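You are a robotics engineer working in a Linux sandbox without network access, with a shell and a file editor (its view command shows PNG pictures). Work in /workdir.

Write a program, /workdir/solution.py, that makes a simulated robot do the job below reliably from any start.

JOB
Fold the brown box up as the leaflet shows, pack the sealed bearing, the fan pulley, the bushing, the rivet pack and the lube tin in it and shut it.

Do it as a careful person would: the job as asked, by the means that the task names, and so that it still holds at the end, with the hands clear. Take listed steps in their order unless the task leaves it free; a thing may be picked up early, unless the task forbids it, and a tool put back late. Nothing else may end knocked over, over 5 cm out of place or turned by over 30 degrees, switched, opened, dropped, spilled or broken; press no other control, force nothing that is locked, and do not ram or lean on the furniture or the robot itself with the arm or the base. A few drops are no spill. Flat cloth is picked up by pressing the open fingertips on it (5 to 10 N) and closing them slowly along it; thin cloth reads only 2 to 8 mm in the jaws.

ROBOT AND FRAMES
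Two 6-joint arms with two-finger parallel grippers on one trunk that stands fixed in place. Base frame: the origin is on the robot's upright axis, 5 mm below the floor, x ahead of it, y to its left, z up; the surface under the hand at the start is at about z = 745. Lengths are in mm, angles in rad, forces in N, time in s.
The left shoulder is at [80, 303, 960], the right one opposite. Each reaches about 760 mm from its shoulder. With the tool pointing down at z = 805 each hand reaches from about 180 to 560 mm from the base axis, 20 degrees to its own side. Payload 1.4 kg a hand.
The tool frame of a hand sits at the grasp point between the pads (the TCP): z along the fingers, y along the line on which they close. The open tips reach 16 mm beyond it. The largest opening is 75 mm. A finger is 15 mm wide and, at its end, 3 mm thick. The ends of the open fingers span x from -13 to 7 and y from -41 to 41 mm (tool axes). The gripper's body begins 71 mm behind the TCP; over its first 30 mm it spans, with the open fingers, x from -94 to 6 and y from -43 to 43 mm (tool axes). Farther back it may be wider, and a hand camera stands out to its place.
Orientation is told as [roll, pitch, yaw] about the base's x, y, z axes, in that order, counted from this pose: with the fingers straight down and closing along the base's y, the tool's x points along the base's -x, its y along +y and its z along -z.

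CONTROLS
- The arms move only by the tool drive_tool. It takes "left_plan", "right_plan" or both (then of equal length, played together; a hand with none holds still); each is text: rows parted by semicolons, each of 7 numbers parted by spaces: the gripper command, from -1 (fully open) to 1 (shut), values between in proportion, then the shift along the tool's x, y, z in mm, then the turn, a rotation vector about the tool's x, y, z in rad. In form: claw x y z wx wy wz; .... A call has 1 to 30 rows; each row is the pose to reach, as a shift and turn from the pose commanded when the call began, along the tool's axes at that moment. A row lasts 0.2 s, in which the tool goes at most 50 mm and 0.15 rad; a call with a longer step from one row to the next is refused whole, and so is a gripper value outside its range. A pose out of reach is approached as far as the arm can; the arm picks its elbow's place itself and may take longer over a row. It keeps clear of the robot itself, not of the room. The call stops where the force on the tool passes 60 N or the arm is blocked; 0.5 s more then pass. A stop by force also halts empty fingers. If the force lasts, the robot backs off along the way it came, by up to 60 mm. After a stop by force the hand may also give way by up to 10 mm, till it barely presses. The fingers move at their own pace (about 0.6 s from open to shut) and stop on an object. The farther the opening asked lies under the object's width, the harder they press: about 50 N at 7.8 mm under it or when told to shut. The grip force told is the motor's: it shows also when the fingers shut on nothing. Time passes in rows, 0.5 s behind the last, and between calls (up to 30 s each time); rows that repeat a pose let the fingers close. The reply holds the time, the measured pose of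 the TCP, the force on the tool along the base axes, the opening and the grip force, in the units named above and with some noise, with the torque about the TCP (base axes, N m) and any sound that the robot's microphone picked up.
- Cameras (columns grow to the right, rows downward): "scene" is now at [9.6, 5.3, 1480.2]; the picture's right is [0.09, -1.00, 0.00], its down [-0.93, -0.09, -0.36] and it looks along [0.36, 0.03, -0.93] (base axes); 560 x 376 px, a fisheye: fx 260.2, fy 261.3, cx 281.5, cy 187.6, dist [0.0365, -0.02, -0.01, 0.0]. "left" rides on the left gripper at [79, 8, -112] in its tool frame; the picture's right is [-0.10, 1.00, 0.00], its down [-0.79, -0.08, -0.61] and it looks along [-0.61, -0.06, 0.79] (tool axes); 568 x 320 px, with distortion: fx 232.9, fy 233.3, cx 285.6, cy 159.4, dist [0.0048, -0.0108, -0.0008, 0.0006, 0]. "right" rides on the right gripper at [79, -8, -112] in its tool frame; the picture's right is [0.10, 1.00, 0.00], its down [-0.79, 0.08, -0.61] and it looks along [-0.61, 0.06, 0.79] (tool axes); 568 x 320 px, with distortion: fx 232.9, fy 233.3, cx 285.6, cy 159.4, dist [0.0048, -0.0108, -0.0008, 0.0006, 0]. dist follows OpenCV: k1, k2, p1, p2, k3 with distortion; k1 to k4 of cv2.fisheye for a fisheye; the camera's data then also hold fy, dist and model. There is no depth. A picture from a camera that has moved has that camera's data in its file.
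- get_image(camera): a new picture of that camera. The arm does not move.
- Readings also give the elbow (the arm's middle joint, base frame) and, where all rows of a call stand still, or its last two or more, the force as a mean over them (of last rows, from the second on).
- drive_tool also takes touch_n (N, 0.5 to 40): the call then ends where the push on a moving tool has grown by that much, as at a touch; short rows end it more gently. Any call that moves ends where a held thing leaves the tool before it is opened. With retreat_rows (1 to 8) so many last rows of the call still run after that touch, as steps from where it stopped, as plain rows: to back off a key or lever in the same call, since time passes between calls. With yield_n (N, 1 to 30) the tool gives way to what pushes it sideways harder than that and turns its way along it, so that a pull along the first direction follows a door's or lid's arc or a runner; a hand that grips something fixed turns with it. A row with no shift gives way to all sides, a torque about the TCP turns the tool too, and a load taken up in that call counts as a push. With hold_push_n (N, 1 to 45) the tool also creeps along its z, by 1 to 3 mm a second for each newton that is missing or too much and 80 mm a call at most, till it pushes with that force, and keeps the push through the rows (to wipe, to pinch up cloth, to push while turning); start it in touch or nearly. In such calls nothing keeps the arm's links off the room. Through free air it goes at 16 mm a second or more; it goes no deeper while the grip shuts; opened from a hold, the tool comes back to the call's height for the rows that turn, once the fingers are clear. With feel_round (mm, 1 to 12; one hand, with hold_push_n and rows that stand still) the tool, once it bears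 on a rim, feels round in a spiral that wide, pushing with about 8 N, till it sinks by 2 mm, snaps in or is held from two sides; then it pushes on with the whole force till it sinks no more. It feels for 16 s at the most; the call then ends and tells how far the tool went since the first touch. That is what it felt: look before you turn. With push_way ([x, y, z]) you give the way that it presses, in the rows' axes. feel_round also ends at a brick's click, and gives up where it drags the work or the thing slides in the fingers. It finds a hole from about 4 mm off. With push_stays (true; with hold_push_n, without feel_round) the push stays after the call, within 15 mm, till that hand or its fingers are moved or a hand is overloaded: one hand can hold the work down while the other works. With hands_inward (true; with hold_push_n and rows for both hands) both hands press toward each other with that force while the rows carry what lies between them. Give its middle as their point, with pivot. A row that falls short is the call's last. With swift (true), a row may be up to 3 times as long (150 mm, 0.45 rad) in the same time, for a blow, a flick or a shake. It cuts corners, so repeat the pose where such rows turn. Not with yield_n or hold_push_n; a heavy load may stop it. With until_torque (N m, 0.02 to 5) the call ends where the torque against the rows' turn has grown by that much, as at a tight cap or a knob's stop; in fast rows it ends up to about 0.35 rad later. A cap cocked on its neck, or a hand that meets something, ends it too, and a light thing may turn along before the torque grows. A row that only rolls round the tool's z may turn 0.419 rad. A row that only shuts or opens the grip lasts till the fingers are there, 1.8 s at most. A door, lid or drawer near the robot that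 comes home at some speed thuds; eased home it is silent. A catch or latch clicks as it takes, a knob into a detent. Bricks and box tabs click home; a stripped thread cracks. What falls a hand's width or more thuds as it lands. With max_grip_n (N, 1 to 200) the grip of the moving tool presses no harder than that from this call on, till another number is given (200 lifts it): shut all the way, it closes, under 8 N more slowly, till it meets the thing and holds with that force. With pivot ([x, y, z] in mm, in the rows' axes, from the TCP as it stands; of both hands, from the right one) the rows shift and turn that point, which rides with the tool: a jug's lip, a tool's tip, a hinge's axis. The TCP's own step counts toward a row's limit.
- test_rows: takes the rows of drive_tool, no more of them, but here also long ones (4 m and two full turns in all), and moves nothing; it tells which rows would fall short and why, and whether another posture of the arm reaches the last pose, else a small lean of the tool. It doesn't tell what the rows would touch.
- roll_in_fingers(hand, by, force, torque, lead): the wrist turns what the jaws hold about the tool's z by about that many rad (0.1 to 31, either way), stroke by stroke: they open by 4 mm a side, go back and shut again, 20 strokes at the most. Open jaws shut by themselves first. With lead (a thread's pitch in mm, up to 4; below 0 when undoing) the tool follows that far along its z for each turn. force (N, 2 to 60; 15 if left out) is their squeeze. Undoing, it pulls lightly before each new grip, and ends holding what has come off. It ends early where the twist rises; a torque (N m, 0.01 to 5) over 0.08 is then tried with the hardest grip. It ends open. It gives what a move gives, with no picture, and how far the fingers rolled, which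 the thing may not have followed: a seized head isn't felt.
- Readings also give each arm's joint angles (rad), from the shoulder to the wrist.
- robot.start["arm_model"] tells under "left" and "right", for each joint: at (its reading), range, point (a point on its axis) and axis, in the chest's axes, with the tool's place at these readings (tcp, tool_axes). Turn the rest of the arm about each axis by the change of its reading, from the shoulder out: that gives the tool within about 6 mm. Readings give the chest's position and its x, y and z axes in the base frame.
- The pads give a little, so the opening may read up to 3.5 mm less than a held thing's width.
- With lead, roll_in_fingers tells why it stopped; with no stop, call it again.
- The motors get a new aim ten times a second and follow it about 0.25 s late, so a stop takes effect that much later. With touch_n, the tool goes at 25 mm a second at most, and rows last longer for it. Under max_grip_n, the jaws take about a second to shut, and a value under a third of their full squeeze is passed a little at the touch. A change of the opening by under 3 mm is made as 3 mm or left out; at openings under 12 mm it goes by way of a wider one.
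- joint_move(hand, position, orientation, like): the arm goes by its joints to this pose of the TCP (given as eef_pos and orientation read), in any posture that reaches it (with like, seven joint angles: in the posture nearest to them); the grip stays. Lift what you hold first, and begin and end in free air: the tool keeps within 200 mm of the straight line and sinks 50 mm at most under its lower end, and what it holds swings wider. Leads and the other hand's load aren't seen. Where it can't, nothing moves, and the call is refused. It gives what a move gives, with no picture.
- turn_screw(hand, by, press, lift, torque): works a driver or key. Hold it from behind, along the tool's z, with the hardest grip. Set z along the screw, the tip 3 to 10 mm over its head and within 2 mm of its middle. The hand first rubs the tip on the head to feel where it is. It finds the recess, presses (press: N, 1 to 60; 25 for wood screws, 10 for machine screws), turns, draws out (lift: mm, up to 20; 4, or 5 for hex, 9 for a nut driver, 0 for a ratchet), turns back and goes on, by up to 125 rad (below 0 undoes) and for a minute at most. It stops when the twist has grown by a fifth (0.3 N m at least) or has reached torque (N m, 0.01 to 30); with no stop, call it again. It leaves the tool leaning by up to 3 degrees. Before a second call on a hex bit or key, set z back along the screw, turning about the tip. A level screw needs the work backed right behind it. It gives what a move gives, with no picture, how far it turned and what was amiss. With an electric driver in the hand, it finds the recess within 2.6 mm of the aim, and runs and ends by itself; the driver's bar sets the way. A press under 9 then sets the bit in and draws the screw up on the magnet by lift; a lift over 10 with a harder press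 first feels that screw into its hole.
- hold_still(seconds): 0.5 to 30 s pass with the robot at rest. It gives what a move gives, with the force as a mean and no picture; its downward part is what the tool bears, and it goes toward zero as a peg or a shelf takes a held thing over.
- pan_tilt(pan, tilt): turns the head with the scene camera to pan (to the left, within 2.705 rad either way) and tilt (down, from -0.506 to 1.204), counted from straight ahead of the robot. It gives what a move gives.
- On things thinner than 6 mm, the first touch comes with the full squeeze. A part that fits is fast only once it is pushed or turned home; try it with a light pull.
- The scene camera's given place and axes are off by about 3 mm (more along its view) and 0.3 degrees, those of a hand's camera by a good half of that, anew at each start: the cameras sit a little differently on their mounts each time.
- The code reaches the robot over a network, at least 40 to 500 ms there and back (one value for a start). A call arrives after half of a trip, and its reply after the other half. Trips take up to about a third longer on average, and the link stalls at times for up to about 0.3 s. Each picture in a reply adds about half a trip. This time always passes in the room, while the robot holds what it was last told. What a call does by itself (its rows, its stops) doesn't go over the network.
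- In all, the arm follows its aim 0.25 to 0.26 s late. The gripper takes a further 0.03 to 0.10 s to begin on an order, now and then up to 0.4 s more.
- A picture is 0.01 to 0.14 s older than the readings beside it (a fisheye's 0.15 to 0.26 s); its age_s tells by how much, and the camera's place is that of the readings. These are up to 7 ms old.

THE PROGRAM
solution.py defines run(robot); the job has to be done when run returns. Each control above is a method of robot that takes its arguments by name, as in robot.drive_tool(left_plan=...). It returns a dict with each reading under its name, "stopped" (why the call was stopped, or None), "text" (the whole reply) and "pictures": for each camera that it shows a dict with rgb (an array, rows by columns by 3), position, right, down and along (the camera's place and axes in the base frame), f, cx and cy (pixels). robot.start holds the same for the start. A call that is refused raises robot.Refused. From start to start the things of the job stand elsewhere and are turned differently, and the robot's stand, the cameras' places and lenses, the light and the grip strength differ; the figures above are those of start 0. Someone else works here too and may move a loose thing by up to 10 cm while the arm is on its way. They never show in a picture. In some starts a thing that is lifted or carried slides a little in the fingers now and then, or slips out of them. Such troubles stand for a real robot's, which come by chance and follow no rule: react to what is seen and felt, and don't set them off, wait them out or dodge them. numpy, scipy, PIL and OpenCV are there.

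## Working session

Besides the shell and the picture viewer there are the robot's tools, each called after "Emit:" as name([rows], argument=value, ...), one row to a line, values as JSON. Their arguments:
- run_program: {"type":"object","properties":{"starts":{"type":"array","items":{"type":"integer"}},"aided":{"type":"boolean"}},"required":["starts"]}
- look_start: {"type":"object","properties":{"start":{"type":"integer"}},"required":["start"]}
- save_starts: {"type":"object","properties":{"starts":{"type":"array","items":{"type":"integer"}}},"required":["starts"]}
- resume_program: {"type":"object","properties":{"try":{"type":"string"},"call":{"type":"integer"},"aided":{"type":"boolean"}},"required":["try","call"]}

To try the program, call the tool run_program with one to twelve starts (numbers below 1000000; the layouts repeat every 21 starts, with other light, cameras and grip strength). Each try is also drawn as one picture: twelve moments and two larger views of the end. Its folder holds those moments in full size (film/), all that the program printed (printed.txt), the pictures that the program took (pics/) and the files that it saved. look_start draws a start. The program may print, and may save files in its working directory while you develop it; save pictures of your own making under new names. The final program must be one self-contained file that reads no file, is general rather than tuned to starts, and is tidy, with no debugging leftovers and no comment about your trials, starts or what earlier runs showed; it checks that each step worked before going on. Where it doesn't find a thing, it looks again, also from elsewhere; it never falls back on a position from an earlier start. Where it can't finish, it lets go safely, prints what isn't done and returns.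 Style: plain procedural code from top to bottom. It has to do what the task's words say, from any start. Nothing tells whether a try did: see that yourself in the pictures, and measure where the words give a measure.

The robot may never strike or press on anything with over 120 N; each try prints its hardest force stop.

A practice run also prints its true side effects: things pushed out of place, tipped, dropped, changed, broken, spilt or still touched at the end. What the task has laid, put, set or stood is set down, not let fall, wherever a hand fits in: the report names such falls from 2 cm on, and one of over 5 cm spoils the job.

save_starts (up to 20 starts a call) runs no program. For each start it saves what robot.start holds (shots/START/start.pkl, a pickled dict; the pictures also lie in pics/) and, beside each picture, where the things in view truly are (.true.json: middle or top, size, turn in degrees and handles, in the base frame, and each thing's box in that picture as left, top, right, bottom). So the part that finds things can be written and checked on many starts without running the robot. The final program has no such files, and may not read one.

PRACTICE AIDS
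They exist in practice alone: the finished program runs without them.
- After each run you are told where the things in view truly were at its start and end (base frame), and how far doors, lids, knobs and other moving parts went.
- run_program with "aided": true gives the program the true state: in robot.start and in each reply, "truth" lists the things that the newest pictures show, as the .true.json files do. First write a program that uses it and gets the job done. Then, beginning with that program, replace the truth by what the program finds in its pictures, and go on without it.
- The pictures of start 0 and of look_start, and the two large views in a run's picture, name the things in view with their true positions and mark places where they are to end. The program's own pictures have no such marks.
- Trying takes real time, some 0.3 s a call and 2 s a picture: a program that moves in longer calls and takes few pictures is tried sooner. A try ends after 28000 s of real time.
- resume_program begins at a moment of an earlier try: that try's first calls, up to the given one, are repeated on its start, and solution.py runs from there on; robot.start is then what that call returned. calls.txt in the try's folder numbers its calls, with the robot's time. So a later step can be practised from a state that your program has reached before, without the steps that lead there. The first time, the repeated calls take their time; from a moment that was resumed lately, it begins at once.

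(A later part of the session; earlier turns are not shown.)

View /workdir/v/a.png

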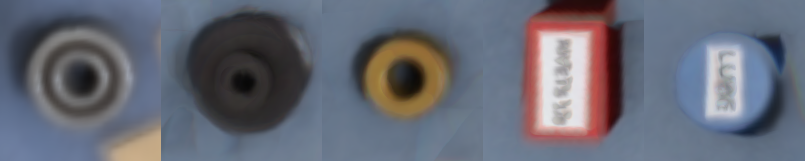

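```bash
cd /workdir && ls && wc -l src/*.py && cat src/a_base.py src/b_arm.py src/c_box.py
```

```text
__pycache__
cal0.py
cal1.py
data.py
dev.py
dry.py
exp.py
exp_lid.py
exp_shut.py
flat0.py
geo.py
kin.py
lg.py
mont.py
old
parts.py
pics
rec.py
runs
shots
solution.py
src
start0
sync.py
t1.py
t2.py
t3.py
t4.py
t5.py
t6.py
t7.py
t8.py
t9.py
tab.py
tips.py
top.py
v
   77 src/a_base.py
  134 src/b_arm.py
   96 src/c_box.py
  156 src/d_room.py
  227 src/e_move.py
  276 src/f_see.py
  181 src/g_find.py
   72 src/g_look.py
  531 src/h_fold.py
 1750 total
"""Fold the spares box, pack the five parts into it and shut it.

Lengths are in mm, forces in N, angles in rad. The box frame has its origin in the middle of the
floor panel, y toward the lid and z up. Most geometry functions also take stacks of their arguments.
"""
import re
from itertools import product
from types import SimpleNamespace

import cv2
import numpy as np
from scipy.spatial.transform import Rotation

EX, EY, EZ = np.eye(3)
TOOL_DOWN = np.diag([-1.0, 1.0, -1.0])
DEG = np.pi / 180

world = SimpleNamespace()


class Failed(Exception):
    """A step could not be completed."""


# ---------------------------------------------------------------- geometry

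def vec(*values):
    return np.array(values, float)


def norm(v):
    return np.sqrt(dot(v, v))


def dot(a, b):
    return (a * b).sum(-1)


def unit(v):
    return v / np.maximum(norm(v), 1e-9)[..., None]


def cross(a, b):
    return a[..., [1, 2, 0]] * b[..., [2, 0, 1]] - a[..., [2, 0, 1]] * b[..., [1, 2, 0]]


def apply(R, v):
    return (R @ v[..., None])[..., 0]


def inverse(R):
    return np.swapaxes(R, -1, -2)


def blend(a, b, angle):
    """The direction that lies at this angle from a toward b."""
    return np.cos(angle)[..., None] * a + np.sin(angle)[..., None] * b


def rot(vector):
    angle = norm(vector)[..., None, None]
    K = cross(np.eye(3), unit(vector)[..., None, :])
    return np.eye(3) + np.sin(angle) * K + (1 - np.cos(angle)) * (K @ K)


def turn(axis, angle):
    return rot(axis * np.asarray(angle)[..., None])


def rotvec(R):
    return Rotation.from_matrix(R).as_rotvec()


def wrap(angle):
    return (angle + np.pi) % (2 * np.pi) - np.pi


# ---------------------------------------------------------------- arm model

JOINTS = [0, 1, 3, 4, 5, 6]
SHOULDER = vec(60, 300, 0)                              # the left one, from the chest
SHOULDER_OUT, UPPER_ARM, FOREARM, FOREARM_BEND, WRIST = 20, 264, 252.2, 0.2402, 74
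WRIST_TO_TCP = vec(44, 0, 166.3)
LINK_MASS = vec(0.1, 1.4, 1.0, 0.45, 0.35, 0.9)
STIFFNESS = vec(80, 80, 80, 10, 10, 10)                 # N m per rad of command lead
FRICTION = vec(7, 5, 9, 13, 17, 12) * 1e-3              # lead that sets an unloaded joint moving
LOAD_FRICTION = vec(2, 2.4, 2.2, 12, 12, 12) * 1e-3     # more lead per N m of load
LASH_TORQUE = vec(0.3, 0.3, 0.3, 0.1, 0.1, 0.1)
NO_FORCE = np.zeros(6)                                  # a force, and the tool point it acts at

# An arm's calibration: joint zeros, flex, backlash, shoulder shift and tilt, camera mount.
ZERO, FLEX, LASH, SHIFT, TILT, MOUNT = (slice(0, 6), slice(6, 12), slice(12, 18), slice(18, 21),
                                        slice(21, 24), slice(24, 30))
CAL_MEAN = np.r_[np.zeros(6), -1e-3 * vec(1, 1, 1, 5, 5, 5), np.full(6, -1e-3), np.zeros(12)]
CAL_SPREAD = np.r_[vec(20, 20, 20, 45, 45, 45) * 1e-3, vec(0.5, 0.5, 0.6, 3, 3, 3) * 1e-3,
                   np.full(6, 1e-3), 12, 10, 8, 0.015, 0.015, 1e-4, 1.8, 1.8, 2.0, np.full(3, 0.004)]


def make_arm(start, hand, first_index):
    side = 1 if hand == "left" else -1
    arm = SimpleNamespace(
        hand=hand, side=side, cal=slice(first_index, first_index + len(CAL_MEAN)),
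        shoulder=np.array(start["chest position"]) + SHOULDER * [1, side, 1],
        limits=np.array(start["arm_model"][hand]["range"])[JOINTS],
        extra=np.zeros((2, 6)), gap=75.0, way=np.zeros(6), load=None, load_size=0.0)
    read_arm(arm, start)
    arm.command = arm.q.copy()
    return arm


def chain(arm, q):
    """Nominal tool position and axes, joint points and joint axes."""
    q1, q2, q3, q4, q5, q6 = np.moveaxis(q, -1, 0)
    out, across = blend(EX, EY, -arm.side * q1), blend(EY, -EX, -arm.side * q1)
    shoulder = arm.shoulder + SHOULDER_OUT * out
    elbow = shoulder + UPPER_ARM * blend(EZ, out, q2)
    wrist = elbow + FOREARM * blend(EZ, out, q2 + q3 - FOREARM_BEND)
    ahead = blend(EZ, out, q2 + q3 + q4)
    under = cross(across, ahead)
    hand = wrist + WRIST * ahead
    z = blend(ahead, across, arm.side * (q5 - np.pi / 2))
    x = blend(under, cross(z, under), -arm.side * q6)
    R = np.stack([x, cross(z, x), z], -1)
    points = np.stack([arm.shoulder + 0 * out, shoulder, elbow, wrist, hand - 58 * under, hand], -2)
    axes = np.stack([0 * out - arm.side * EZ, across, across, across, -arm.side * under,
                     -arm.side * z], -2)
    return hand + R @ WRIST_TO_TCP, R, points, axes


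def solve_joints(arm, p, R):
    """Nominal inverse kinematics; a pose beyond the reach gives an elbow bent the wrong way."""
    hand = p - R @ WRIST_TO_TCP - arm.shoulder
    heading = np.arctan2(hand[..., 1], hand[..., 0])
    out, across = blend(EX, EY, heading), blend(EY, -EX, heading)
    x, z = R[..., 0], R[..., 2]
    slope = np.pi - np.arctan2(dot(z, out), -z[..., 2])
    ahead = blend(EZ, out, slope)
    under = cross(across, ahead)
    wrist = hand - WRIST * ahead - SHOULDER_OUT * out
    cosine = (dot(wrist, wrist) - UPPER_ARM ** 2 - FOREARM ** 2) / (2 * UPPER_ARM * FOREARM)
    bend = np.arccos(np.minimum(cosine, 1)) - np.maximum(cosine - 1, 0)
    q2 = np.arctan2(dot(wrist, out), wrist[..., 2]) \
        - np.arctan2(FOREARM * np.sin(bend), UPPER_ARM + FOREARM * np.cos(bend))
    q3 = bend + FOREARM_BEND
    return np.stack([-arm.side * heading, q2, q3, slope - q2 - q3,
                     np.pi / 2 + arm.side * np.arcsin(np.clip(dot(z, across), -1, 1)),
                     -arm.side * np.arctan2(dot(x, cross(z, under)), dot(x, under))], -1)


def joint_loads(arm, q, force=NO_FORCE):
    """Motor torques that bear the arm's weight, and those that exert a force at the fingertips."""
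    p, R, points, axes = chain(arm, q)
    centres = (points[..., [1, 1, 2, 5, 5, 5], :] + points[..., [1, 2, 3, 5, 5, 5], :]) / 2
    centres[..., 5, :] += R @ vec(12, 0, 45)
    outer = np.triu(np.ones((6, 6))) * LINK_MASS
    weight = 9.81e-3 * cross(axes, outer @ centres - outer.sum(1)[:, None] * points)[..., 2]
    contact = (p + apply(R, force[..., 3:]))[..., None, :]
    return weight, 1e-3 * dot(cross(axes, contact - points), force[..., None, :3])


def strain(arm, q, push):
    """How near a push comes to the command lead at which the robot takes the arm for blocked."""
    lead = push / STIFFNESS
    return np.maximum(np.abs(lead).max(-1) / 0.29, norm(chain(arm, q + lead)[0] - chain(arm, q)[0]) / 160)


def joint_error(cal, torque):
    """True minus read joint angles."""
    return cal[..., ZERO] + cal[..., FLEX] * torque + cal[..., LASH] * np.tanh(torque / LASH_TORQUE)


def true_chain(arm, q, cal=None):
    """Tool position, tool axes and joint points in the room, for true joint angles."""
    cal = world.x[arm.cal] if cal is None else cal
    p, R, points, _ = chain(arm, q)
    tilt, origin = rot(cal[..., TILT]), arm.shoulder + cal[..., SHIFT]
    return (apply(tilt, p - arm.shoulder) + origin, tilt @ R,
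            (points - arm.shoulder) @ inverse(tilt) + origin[..., None, :])


def true_joints_for(arm, p, R):
    cal = world.x[arm.cal]
    back = rot(-cal[TILT])
    return solve_joints(arm, apply(back, p - cal[SHIFT] - arm.shoulder) + arm.shoulder, back @ R)


def motor_torque(arm):
    return joint_loads(arm, arm.q)[0] + STIFFNESS * (arm.command - arm.q)


def true_joints(arm):
    return arm.q + joint_error(world.x[arm.cal], motor_torque(arm))


def tool_pose(arm):
    return true_chain(arm, true_joints(arm))[:2]


def tool_point(arm, point):
    p, R = tool_pose(arm)
    return p + R @ point


def read_arm(arm, reply):
    arm.read_p = np.array(reply[arm.hand + "_eef_pos"])
    arm.read_R = Rotation.from_euler("xyz", reply[arm.hand + "_orientation"]).as_matrix() @ TOOL_DOWN
    arm.q = solve_joints(arm, arm.read_p, arm.read_R)
    arm.read_gap = reply[arm.hand + "_finger_gap"]
    arm.read_grip = reply[arm.hand + "_grip_force"]


# ---------------------------------------------------------------- box model

CARD = 3.0


def panel(name, parent, hinge, outward, outline):
    outline = np.c_[outline, np.zeros(len(outline))]
    if cross(outline, np.roll(outline, -1, 0))[:, 2].sum() < 0:
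        outline = outline[::-1]
    hinge = vec(*hinge, 0)
    return SimpleNamespace(name=name, parent=parent, hinge=hinge, outward=outward, outline=outline,
                           axis=cross(outward, EZ), width=((outline - hinge) @ outward).max())


def blank_panels():
    """The panels of the flat blank, each after the one that it hangs on."""
    def whole(*half):
        return list(half) + [(-x, y) for x, y in half[::-1]]

    panels = [
        panel("floor", None, (0, 0), EY, whole((101.5, -91.5), (101.5, 91.5))),
        panel("front wall", "floor", (0, -91.5), -EY, whole((103, -91.5), (103, -139.5))),
        panel("wall top", "front wall", (0, -139.5), -EY, whole((99.5, -139.5), (99.5, -146.4))),
        panel("inner wall", "wall top", (0, -146.4), -EY, whole((99.5, -146.4), (98, -192.7))),
        panel("back wall", "floor", (0, 91.5), EY, whole((101, 91.5), (101, 139.6))),
        panel("lid", "back wall", (0, 139.6), EY, whole((96.5, 139.6), (96.5, 312.6))),
        panel("flap", "lid", (0, 312.6), EY, whole((90.5, 312.6), (79, 352.5)))]
    for side, sign in (("left", -1), ("right", 1)):
        for name, parent, hinge, outward, outline in (
                ("side", "floor", (101.5, 0), EX,
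                 [(101.5, -88.2), (149.6, -88.2), (149.6, 88.2), (101.5, 88.2)]),
                ("front ear", side + " side", (127, -88.2), -EY,
                 [(105.5, -88.2), (105.5, -146), (139, -146), (148.7, -127), (148.7, -88.2)]),
                ("back ear", side + " side", (126, 88.2), EY,
                 [(104.5, 88.2), (104.5, 144), (138, 144), (147.3, 125), (147.3, 88.2)]),
                ("wing", "lid", (96.5, 240), EX,
                 [(96.5, 145), (108, 151), (121, 163), (135.5, 190), (135.5, 292), (96.5, 307)])):
            panels.append(panel(side + " " + name, parent, vec(*hinge) * [sign, 1],
                                outward * [sign, 1, 1], np.array(outline) * [sign, 1]))
    for index, item in enumerate(panels):
        item.index = index
    return {item.name: item for item in panels}


PANELS = blank_panels()

# The estimated state: both arms' calibration, the head camera's error, and the box's pose,
# its size against the drawing and its crease angles.
HEAD, BOX, SIZE, CREASES = slice(60, 66), slice(66, 70), 70, slice(71, 71 + len(PANELS))


def crease(name):
    """Where a panel's angle is kept in the state."""
    return CREASES.start + PANELS[name].index


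def box_pose(x=None):
    x = world.x if x is None else x
    return x[..., BOX][..., :3], turn(EZ, x[..., BOX][..., 3])


def box_point(*point):
    origin, R = box_pose()
    return origin + world.x[SIZE] * R @ vec(*point)


def panel_frames(x):
    """For each panel, the shift and turn that take it from the flat blank to its place."""
    frames = {"floor": box_pose(x)}
    for item in list(PANELS.values())[1:]:
        shift, R = frames[item.parent]
        turned = R @ turn(item.axis, x[..., crease(item.name)])
        frames[item.name] = shift + x[..., SIZE, None] * ((R - turned) @ item.hinge), turned
    return frames


def hinge_frame(name, x=None):
    """A crease's middle and axis, the direction of its panel when flat, and the parent's normal."""
    item = PANELS[name]
    shift, R = panel_frames(world.x if x is None else x)[item.parent]
    return shift + world.x[SIZE] * R @ item.hinge, R @ item.axis, R @ item.outward, R[:, 2]


def panel_point(name, point, x=None):
    """Where a point of the flat blank is now."""
    shift, R = panel_frames(world.x if x is None else x)[name]
    return shift + world.x[SIZE] * R @ point


def with_angles(angles):
    x = world.x.copy()
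    for name, angle in angles.items():
        x[crease(name)] = angle
    return x
```

```bash
cd /workdir && cat src/d_room.py src/e_move.py
```

```text
# ---------------------------------------------------------------- clearance

# Balls that cover a finger (y counted from its pad) and the rest of a hand, in the tool frame.
FINGER_BALLS = vec((1, 2, 11, 5), (1, 5, -8, 6), (-20, 5, -10, 6), (-2, 9, -32, 9), (-22, 9, -32, 9),
                   (-44, 9, -35, 9), (-6, 17, -60, 13), (-44, 17, -60, 13), (-80, 17, -66, 13))
HAND_BALLS = vec(*[(x, y, -89, 20) for x in (-13, -44, -75) for y in (-24, 24)],
                 (-44, 0, -122, 35), (12, 0, -125, 18), (48, 0, -125, 14), (88, 0, -120, 26))
LINK_BALLS = [(5, 5, 0, 38), (4, 4, 0, 38), (3, 4, 0.5, 40), (3, 3, 0, 42), (2, 3, 0.75, 48), (2, 3, 0.5, 55),
              (2, 3, 0.25, 55), (2, 2, 0, 55), (1, 2, 0.6, 50)]
FINGER_COUNT = 2 * len(FINGER_BALLS)
BALL_RADII = np.r_[FINGER_BALLS[:, 3], FINGER_BALLS[:, 3], HAND_BALLS[:, 3], vec(*LINK_BALLS)[:, 3]]
# The robot keeps its two arms' commanded poses about this far apart; it does not count the cameras.
GUARD_RADII = BALL_RADII + np.r_[np.full(FINGER_COUNT + 8, 8), -80, -80, 10, 0, 0, 10, 25, 30, 30, 25, 10]


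def block(centre, half, R=np.eye(3), pad=0.0):
    return np.r_[centre, half, pad, R.ravel()]


PLINTH = block((0, 0, 820), (160, 410, 73))
BODY_BLOCKS = [block((0, 0, 700), (160, 405, 193), pad=15), block((0, 0, 1200), (60, 70, 400), pad=20)]


def arm_balls(arm, q, gap):
    p, R, points = true_chain(arm, q)
    finger = FINGER_BALLS[:, :3] + EY * (gap + 0 * q[..., 0])[..., None, None] / 2
    hand = np.concatenate([finger, finger * [1, -1, 1], 0 * finger[..., :1, :] + HAND_BALLS[:, :3]], -2)
    links = np.stack([points[..., a, :] * (1 - t) + points[..., b, :] * t for a, b, t, _ in LINK_BALLS], -2)
    return np.concatenate([hand @ inverse(R) + p[..., None, :], links], -2)


def card_blocks(but=()):
    blocks = []
    for name, (shift, R) in panel_frames(world.x).items():
        outline = world.x[SIZE] * PANELS[name].outline
        low, high = outline.min(0), outline.max(0)
        if name not in but:
            blocks.append(block(shift + R @ (low + high) / 2, (high - low + CARD * EZ) / 2, R))
    return blocks


def flat_panels():
    return [name for name, (_, R) in panel_frames(world.x).items() if R[2, 2] > 0.99]


def table_height():
    return world.x[BOX][2] - CARD / 2


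def table_block():
    return block((0, 0, table_height() - 200), (2000, 2000, 200))


def part_blocks(but=None):
    return [block(part.centre, part.size / 2, turn(EZ, part.yaw))
            for part in world.parts.values() if part is not but]


def fixed_blocks():
    return BODY_BLOCKS + world.leaflet + world.walls


def other(arm):
    return world.arms[arm is world.arms[0]]


def arm_blocks(arm, q=None, margin=15):
    balls = arm_balls(arm, true_joints(arm) if q is None else q, arm.gap)
    return [block(centre, (0, 0, 0), pad=radius + margin) for centre, radius in zip(balls, BALL_RADII)]


def guard_blocks(arm, q, gap, force):
    balls = arm_balls(arm, q + joint_loads(arm, q, force)[1] / STIFFNESS, gap)
    return [block(centre, (0, 0, 0), pad=radius) for centre, radius in zip(balls, GUARD_RADII)]


def distance(points, blocks):
    """How far each point is from the nearest block."""
    nearest = np.full(points.shape[:-1], 1e4)
    for item in blocks:
        over = np.abs((points - item[:3]) @ item[7:].reshape(3, 3)) - item[3:6]
        outside = np.maximum(over, 0)
        depth = np.minimum(np.maximum(np.maximum(over[..., 0], over[..., 1]), over[..., 2]), 0)
        nearest = np.minimum(nearest, np.sqrt(np.einsum("...i,...i", outside, outside)) + depth - item[6])
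    return nearest


def clearance(arm, q, gap, blocks, touched=()):
    """The least room around an arm. Its fingers may meet the touched blocks."""
    balls = arm_balls(arm, q, gap)
    room = distance(balls, blocks)
    room[..., FINGER_COUNT:] = np.minimum(room[..., FINGER_COUNT:],
                                          distance(balls[..., FINGER_COUNT:, :], touched))
    return (room - BALL_RADII).min(-1)


def joint_margin(arm, q):
    """The least angle left to a joint's stop; 150 mm of spare reach count as one rad."""
    read = q - world.x[arm.cal][ZERO]
    low = np.maximum(arm.limits[:, 0], [-2, -2, 0, -2, 0.15, -3])
    high = np.minimum(arm.limits[:, 1], [2, 3, 3, 2, np.pi - 0.15, 3])
    bend = q[..., 2] - FOREARM_BEND
    spare = (UPPER_ARM + FOREARM) * bend * np.abs(bend) / 8
    return np.minimum(np.minimum(read - low, high - read).min(-1), spare / 150)


def stack(paths):
    """Paths of equal length as arrays of positions, axes, gaps and forces."""
    return [np.array([[point[k] for point in path] for path in paths], float) for k in range(4)]


def rate(arm, keys, costs, blocks, touched, guarded, keep=60):
    """Rate stacked key poses by their room at the joints and around the arm; under 0 is unusable."""
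    p, R, gap, force = keys
    q = true_joints_for(arm, p, R)
    ease = (joint_margin(arm, q).min(-1) - 0.05) / 0.2
    ease[np.abs(np.diff(q, axis=-2)).max((-1, -2), initial=0) > 2.2] = -1
    rating = np.full(ease.shape, -1.0)
    order = np.argsort(costs - np.minimum(ease, 1), kind="stable")
    order = order[ease[order] > 0]
    for first in range(0, len(order), keep):
        some = order[first:first + keep]
        if rating.max() >= min(ease[some[0]], 1) - costs[some[0]] + 2:
            break
        push = joint_loads(arm, q[some], force[some])[1]
        aim = q[some] + push / STIFFNESS
        worst = np.minimum.reduce([
            (1.25 - strain(arm, q[some], push).max(-1)) / 0.25,
            ease[some], (joint_margin(arm, aim).min(-1) - 0.04) / 0.15,
            (clearance(arm, q[some], gap[some], blocks, touched).min(-1) - 2) / 20,
            clearance(arm, aim, gap[some], BODY_BLOCKS).min(-1) / 10])
        apart = (distance(arm_balls(arm, aim, gap[some]), guarded) - GUARD_RADII).min((-1, -2))
        merit = np.minimum(worst, 1) + np.minimum(apart / 40 - 1, 0) - costs[some]
        rating[some] = np.where(worst > 0, np.maximum(merit + 2, 0.01), -1)
    return rating


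def ranked(options, keys_of, cost_of, arms=None, blocks=(), touched=None, guarded=(), count=1):
    """Each arm's best (rating, arm, option) for a motion whose key poses depend on the option."""
    keys, costs = stack([keys_of(*option) for option in options]), vec(*[cost_of(*o) for o in options])
    touched = (card_blocks() if touched is None else touched) + [table_block()]
    found = []
    for arm in arms or world.arms:
        rating = rate(arm, keys, costs, fixed_blocks() + list(blocks), touched, guarded)
        found += [(rating[k], arm, options[k]) for k in np.argsort(-rating)[:count] if rating[k] > 0]
    return sorted(found, key=lambda item: -item[0])


def choose(what, *arguments, **options):
    found = ranked(*arguments, **options)
    if not found:
        raise Failed("no arm has room to " + what)
    log("choose", what, found[0][1].hand, np.round(found[0][2], 2).tolist(), round(found[0][0] - 2, 2))  # DEV
    return found[0][1:]


# ---------------------------------------------------------------- motion

REST_JOINTS = vec(-0.15, -0.45, 2.25, 1.25, np.pi / 2, 0)


def call(name, **arguments):
    reply = getattr(world.robot, name)(**arguments)
    if "left_eef_pos" in reply:
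        for arm in world.arms:
            read_arm(arm, reply)
    world.clicks += str(reply.get("heard")).count("click")
    world.last = reply  # DEV
    note_truth(reply)  # DEV
    [log("HEARD", line) for line in reply["text"].split("\n") if re.search("sound|hear|click|thud", line)]  # DEV
    return reply


def friction_lead(arm, load, way):
    """How far the command has to run ahead for each joint to move the given way."""
    learnt = np.where(way > 0, arm.extra[0], arm.extra[1])
    return way * (FRICTION + LOAD_FRICTION * np.abs(load)) + learnt


def plan_commands(arm, joints, gaps, forces):
    """Joint commands that allow for friction, sag and the force to be exerted."""
    weight, push = joint_loads(arm, joints, forces)
    push = push / np.maximum(strain(arm, joints, push), 1)[:, None]
    at, way, run, ways = true_joints(arm), arm.way, np.zeros(6), []
    for q, rising in zip(joints, np.diff(norm(push), prepend=np.inf) > 0.5):
        moving = np.abs(q - at) > 0.0015
        run = np.where(moving, np.where(np.sign(q - at) == way, run, 0) + np.abs(q - at), run)
        way = np.where(moving, np.sign(q - at), 0 if rising else way)
        at = np.where(moving, q, at)
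        ways.append(way)
    lead = friction_lead(arm, weight + push, np.array(ways)) + push / STIFFNESS
    read = joints - joint_error(world.x[arm.cal], weight + STIFFNESS * lead)
    low = np.maximum(arm.limits[:, 0] + 0.01, [-3, -3, FOREARM_BEND + 0.1, -3, 0, -3])
    commands = np.c_[np.clip(read + lead, low, arm.limits[:, 1] - 0.01), gaps]
    return SimpleNamespace(commands=commands, way=way, run=run, read=read[-1])


def send_rows(arms, commands, **options):
    """Play joint commands (rows by arms by 7) in one call; returns how many of them were played."""
    plans = {}
    for k, arm in enumerate(arms):
        (p0, R0), (p, R) = chain(arm, arm.command)[:2], chain(arm, commands[:, k, :6])[:2]
        rows = np.c_[np.clip(1 - commands[:, k, 6] / 37.5, -1, 1), (p - p0) @ R0, rotvec(R0.T @ R)]
        plans[arm.hand + "_plan"] = ";".join(" ".join("%.5f" % v for v in row) for row in rows)
    reply = call("drive_tool", **plans, **options)
    why = reply["stopped"] or " ".join(key for key in reply if "out of reach" in key)
    row = re.search(r"stopped in row (\d+)", why)
    played = min(int(row[1]), len(commands)) if row else len(commands)
    for k, arm in enumerate(arms):
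        arm.command, arm.gap = commands[played - 1, k, :6], commands[played - 1, k, 6]
    if why:
        log("CUT", why, [reply[key] for key in reply if "out of reach" in key])  # DEV
        reply = call("hold_still", seconds=1)
        for arm in arms:
            recover_command(arm, reply)
        if reply["stopped"] and ("left the tool" not in why or any(arm.load for arm in arms)):
            raise Failed("a move was cut short: " + why)
    return played


def recover_command(arm, reply):
    """After a stop, work out the pose that the robot now aims at from the force that it reads."""
    p, _, points, axes = chain(arm, arm.q)
    torque = 1e-3 * cross(axes, p - points) @ reply[arm.hand + "_contact_force"] \
        + axes @ reply[arm.hand + "_wrist_torque"]
    arm.command, arm.in_step = arm.q - torque / STIFFNESS, False
    arm.aim = here(arm)


def send_commands(arms, commands, **options):
    """Play joint commands, with as many rows between them and in as many calls as it takes."""
    while len(commands):
        knots = np.concatenate([[[np.r_[arm.command, arm.gap] for arm in arms]], commands])
        size = np.abs(np.diff(knots[..., :6], axis=0)).max((1, 2)) / 0.2
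        for k, arm in enumerate(arms):
            p, R = chain(arm, knots[:, k, :6])[:2]
            size = np.maximum.reduce([size, norm(np.diff(p, axis=0)) / 47,
                                      norm(rotvec(inverse(R[:-1]) @ R[1:])) / 0.142])
        rows = np.concatenate([np.linspace(a, b, int(s) + 2)[1:] for a, b, s in zip(knots, knots[1:], size)])
        commands = rows[send_rows(arms, rows[:30], **options):]


def play_joints(tracks, hold=0, free=False, **options):
    """Follow (arm, joints, gaps, forces) tracks together. Free moves also teach the joint friction."""
    arms = [track[0] for track in tracks]
    plans = [plan_commands(*track) for track in tracks]
    rows = np.arange(max(len(plan.commands) for plan in plans) + hold)
    send_commands(arms, np.stack([plan.commands.take(rows, 0, mode="clip") for plan in plans], 1), **options)
    for arm, plan in zip(arms, plans):
        arm.way = plan.way
        if free and arm.in_step:
            change = 0.4 * np.clip(plan.read - arm.q, -0.02, 0.02) * (plan.run > 0.03)
            arm.extra = arm.extra + [change * (plan.way > 0), change * (plan.way < 0)]


def track(arm, path):
    p, R, gaps, forces = (values[0] for values in stack([path]))
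    joints = true_joints_for(arm, p, R)
    if joint_margin(arm, joints).min() < -0.2:
        raise Failed("a pose is out of the %s arm's reach" % arm.hand)
    return arm, joints, gaps, forces


def play(arm, path, **options):
    """Follow a path of (position, axes, gap, force) points, one every 0.2 s."""
    play_joints([track(arm, path)], **options)
    arm.aim = path[-1]


def place(point, R, tool, gap, force=np.zeros(3)):
    """The path point that has this point of the tool at that point of the room."""
    return point - R @ tool, R, gap, np.r_[force, tool]


def between(start, end, count):
    turning = rotvec(end[1] @ start[1].T)
    return [(start[0] + (end[0] - start[0]) * t, rot(turning * t) @ start[1],
             start[2] + (end[2] - start[2]) * t, start[3] + (end[3] - start[3]) * t)
            for t in np.arange(1, count + 1) / count]


def through(start, points, step):
    """A path from a start (left out) through the points, in steps of about this length."""
    path = [start]
    for end in points:
        last = path[-1]
        size = max(norm(end[0] - last[0]), 80 * norm(rotvec(end[1] @ last[1].T))) / step
        path += between(last, end, int(max(size, norm(end[3][:3] - last[3][:3]) / 9)) + 1)
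    return path[1:]


def here(arm):
    return (*tool_pose(arm), arm.gap, NO_FORCE)


def shifted(point, shift, gap=None):
    return point[0] + shift, point[1], point[2] if gap is None else gap, np.r_[0, 0, 0, point[3][3:]]


def move(arm, *points, step=15.0, **options):
    play(arm, through(arm.aim, points, step), **options)


def grip(arm, gap, force):
    """Work the fingers alone; returns the opening that they come to."""
    rows = np.array([[np.r_[arm.command, gap]]] * 5)
    rows[0, 0, 5] -= 0.008 * (arm.way[5] or 1)          # a row that moves does not wait for the jaws
    send_rows([arm], rows, max_grip_n=force)
    arm.aim = (*arm.aim[:2], gap, arm.aim[3])
    return arm.read_gap


def joint_line(knots, step):
    return np.concatenate([np.linspace(a, b, int(np.abs(b - a).max() / step) + 2)[1:]
                           for a, b in zip(knots, knots[1:])])


def find_route(arm, start, goal, gap, blocks):
    """Joint-space corners of a clear route; near its ends it may pass as close as they lie."""
    ends = np.array([start, goal])
    room, tips = clearance(arm, ends, gap, blocks), true_chain(arm, ends)[0]

    def clear(a, b):
        q = joint_line([a, b], 0.04)
        away = norm(true_chain(arm, q)[0][:, None] - tips)
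        wanted = np.minimum((np.minimum(room, 12) - 4 + 0.2 * away).min(1), 25 + arm.load_size)
        return (clearance(arm, q, gap, blocks) > wanted).all()

    if clear(start, goal):
        return [start, goal]
    lifts = [np.zeros(6), vec(0, -0.2, 0.05, 0.1, 0, 0), vec(0, -0.45, 0.15, 0.15, 0, 0)]
    firsts, lasts = ([q for q in (np.clip(end + lift, *(arm.limits + [0.15, -0.15]).T) for lift in lifts)
                      if clear(end, q)] for end in ends)
    random = np.random.default_rng(0)
    for spread in (0, 0.2, 0.4, 0.7):
        vias = start + (goal - start) * random.uniform(0.2, 0.8, (60, 1)) \
            + spread * (random.normal(size=(60, 6)) - [0, 1.2, 0, 0, 0, 0])
        vias = vias[(joint_margin(arm, vias) > 0.1) & (clearance(arm, vias, gap, blocks) > 30)]
        middles = [[q] for q in sorted(vias, key=lambda q: norm(q - ends).sum())[:12]] if spread else [[]]
        for middle, first, last in product(middles, firsts, lasts):
            knots = [first] + middle + [last]
            if all(clear(a, b) for a, b in zip(knots, knots[1:])):
                return [start] + knots + [goal]
    raise Failed("the %s arm has no clear route" % arm.hand)


def travel_joints(arm, goal, gap=None):
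    gap = arm.gap if gap is None else gap
    route = find_route(arm, true_joints(arm), goal, max(gap, arm.read_gap), everything_but(arm))
    joints = joint_line(route, 0.01)
    p, R = true_chain(arm, joints)[:2]
    steps = np.maximum.reduce([norm(np.diff(p, axis=0)) / 40, np.abs(np.diff(joints, axis=0)).max(1) / 0.16,
                               norm(np.diff(R, axis=0).reshape(-1, 9)) / 0.17])
    rows = np.r_[np.nonzero(np.diff(np.floor(np.r_[0, np.cumsum(steps)] + 0.5)))[0], -1]
    play_joints([(arm, joints[rows], np.full(len(rows), gap), NO_FORCE)], hold=1, free=True)
    arm.aim = (p[-1], R[-1], gap, NO_FORCE)


def travel(arm, point):
    """Go to a point in free air by a clear route."""
    travel_joints(arm, true_joints_for(arm, *point[:2]), point[2])


def at_rest(arm):
    return np.abs(true_joints(arm) - REST_JOINTS).max() < 0.15


def rest(arm):
    if not at_rest(arm):
        travel_joints(arm, REST_JOINTS)
    if not arm.in_step:
        take_control(arm)


def take_control(arm):
    """Make the robot's own idea of the commanded pose known, by commanding the present one."""
    p, R = arm.read_p + 5 * EZ, arm.read_R
    call("joint_move", hand=arm.hand, position=p.tolist(),
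         orientation=Rotation.from_matrix(R @ TOOL_DOWN).as_euler("xyz").tolist())
    arm.command, arm.in_step = solve_joints(arm, p, R), True
    arm.aim = here(arm)
```

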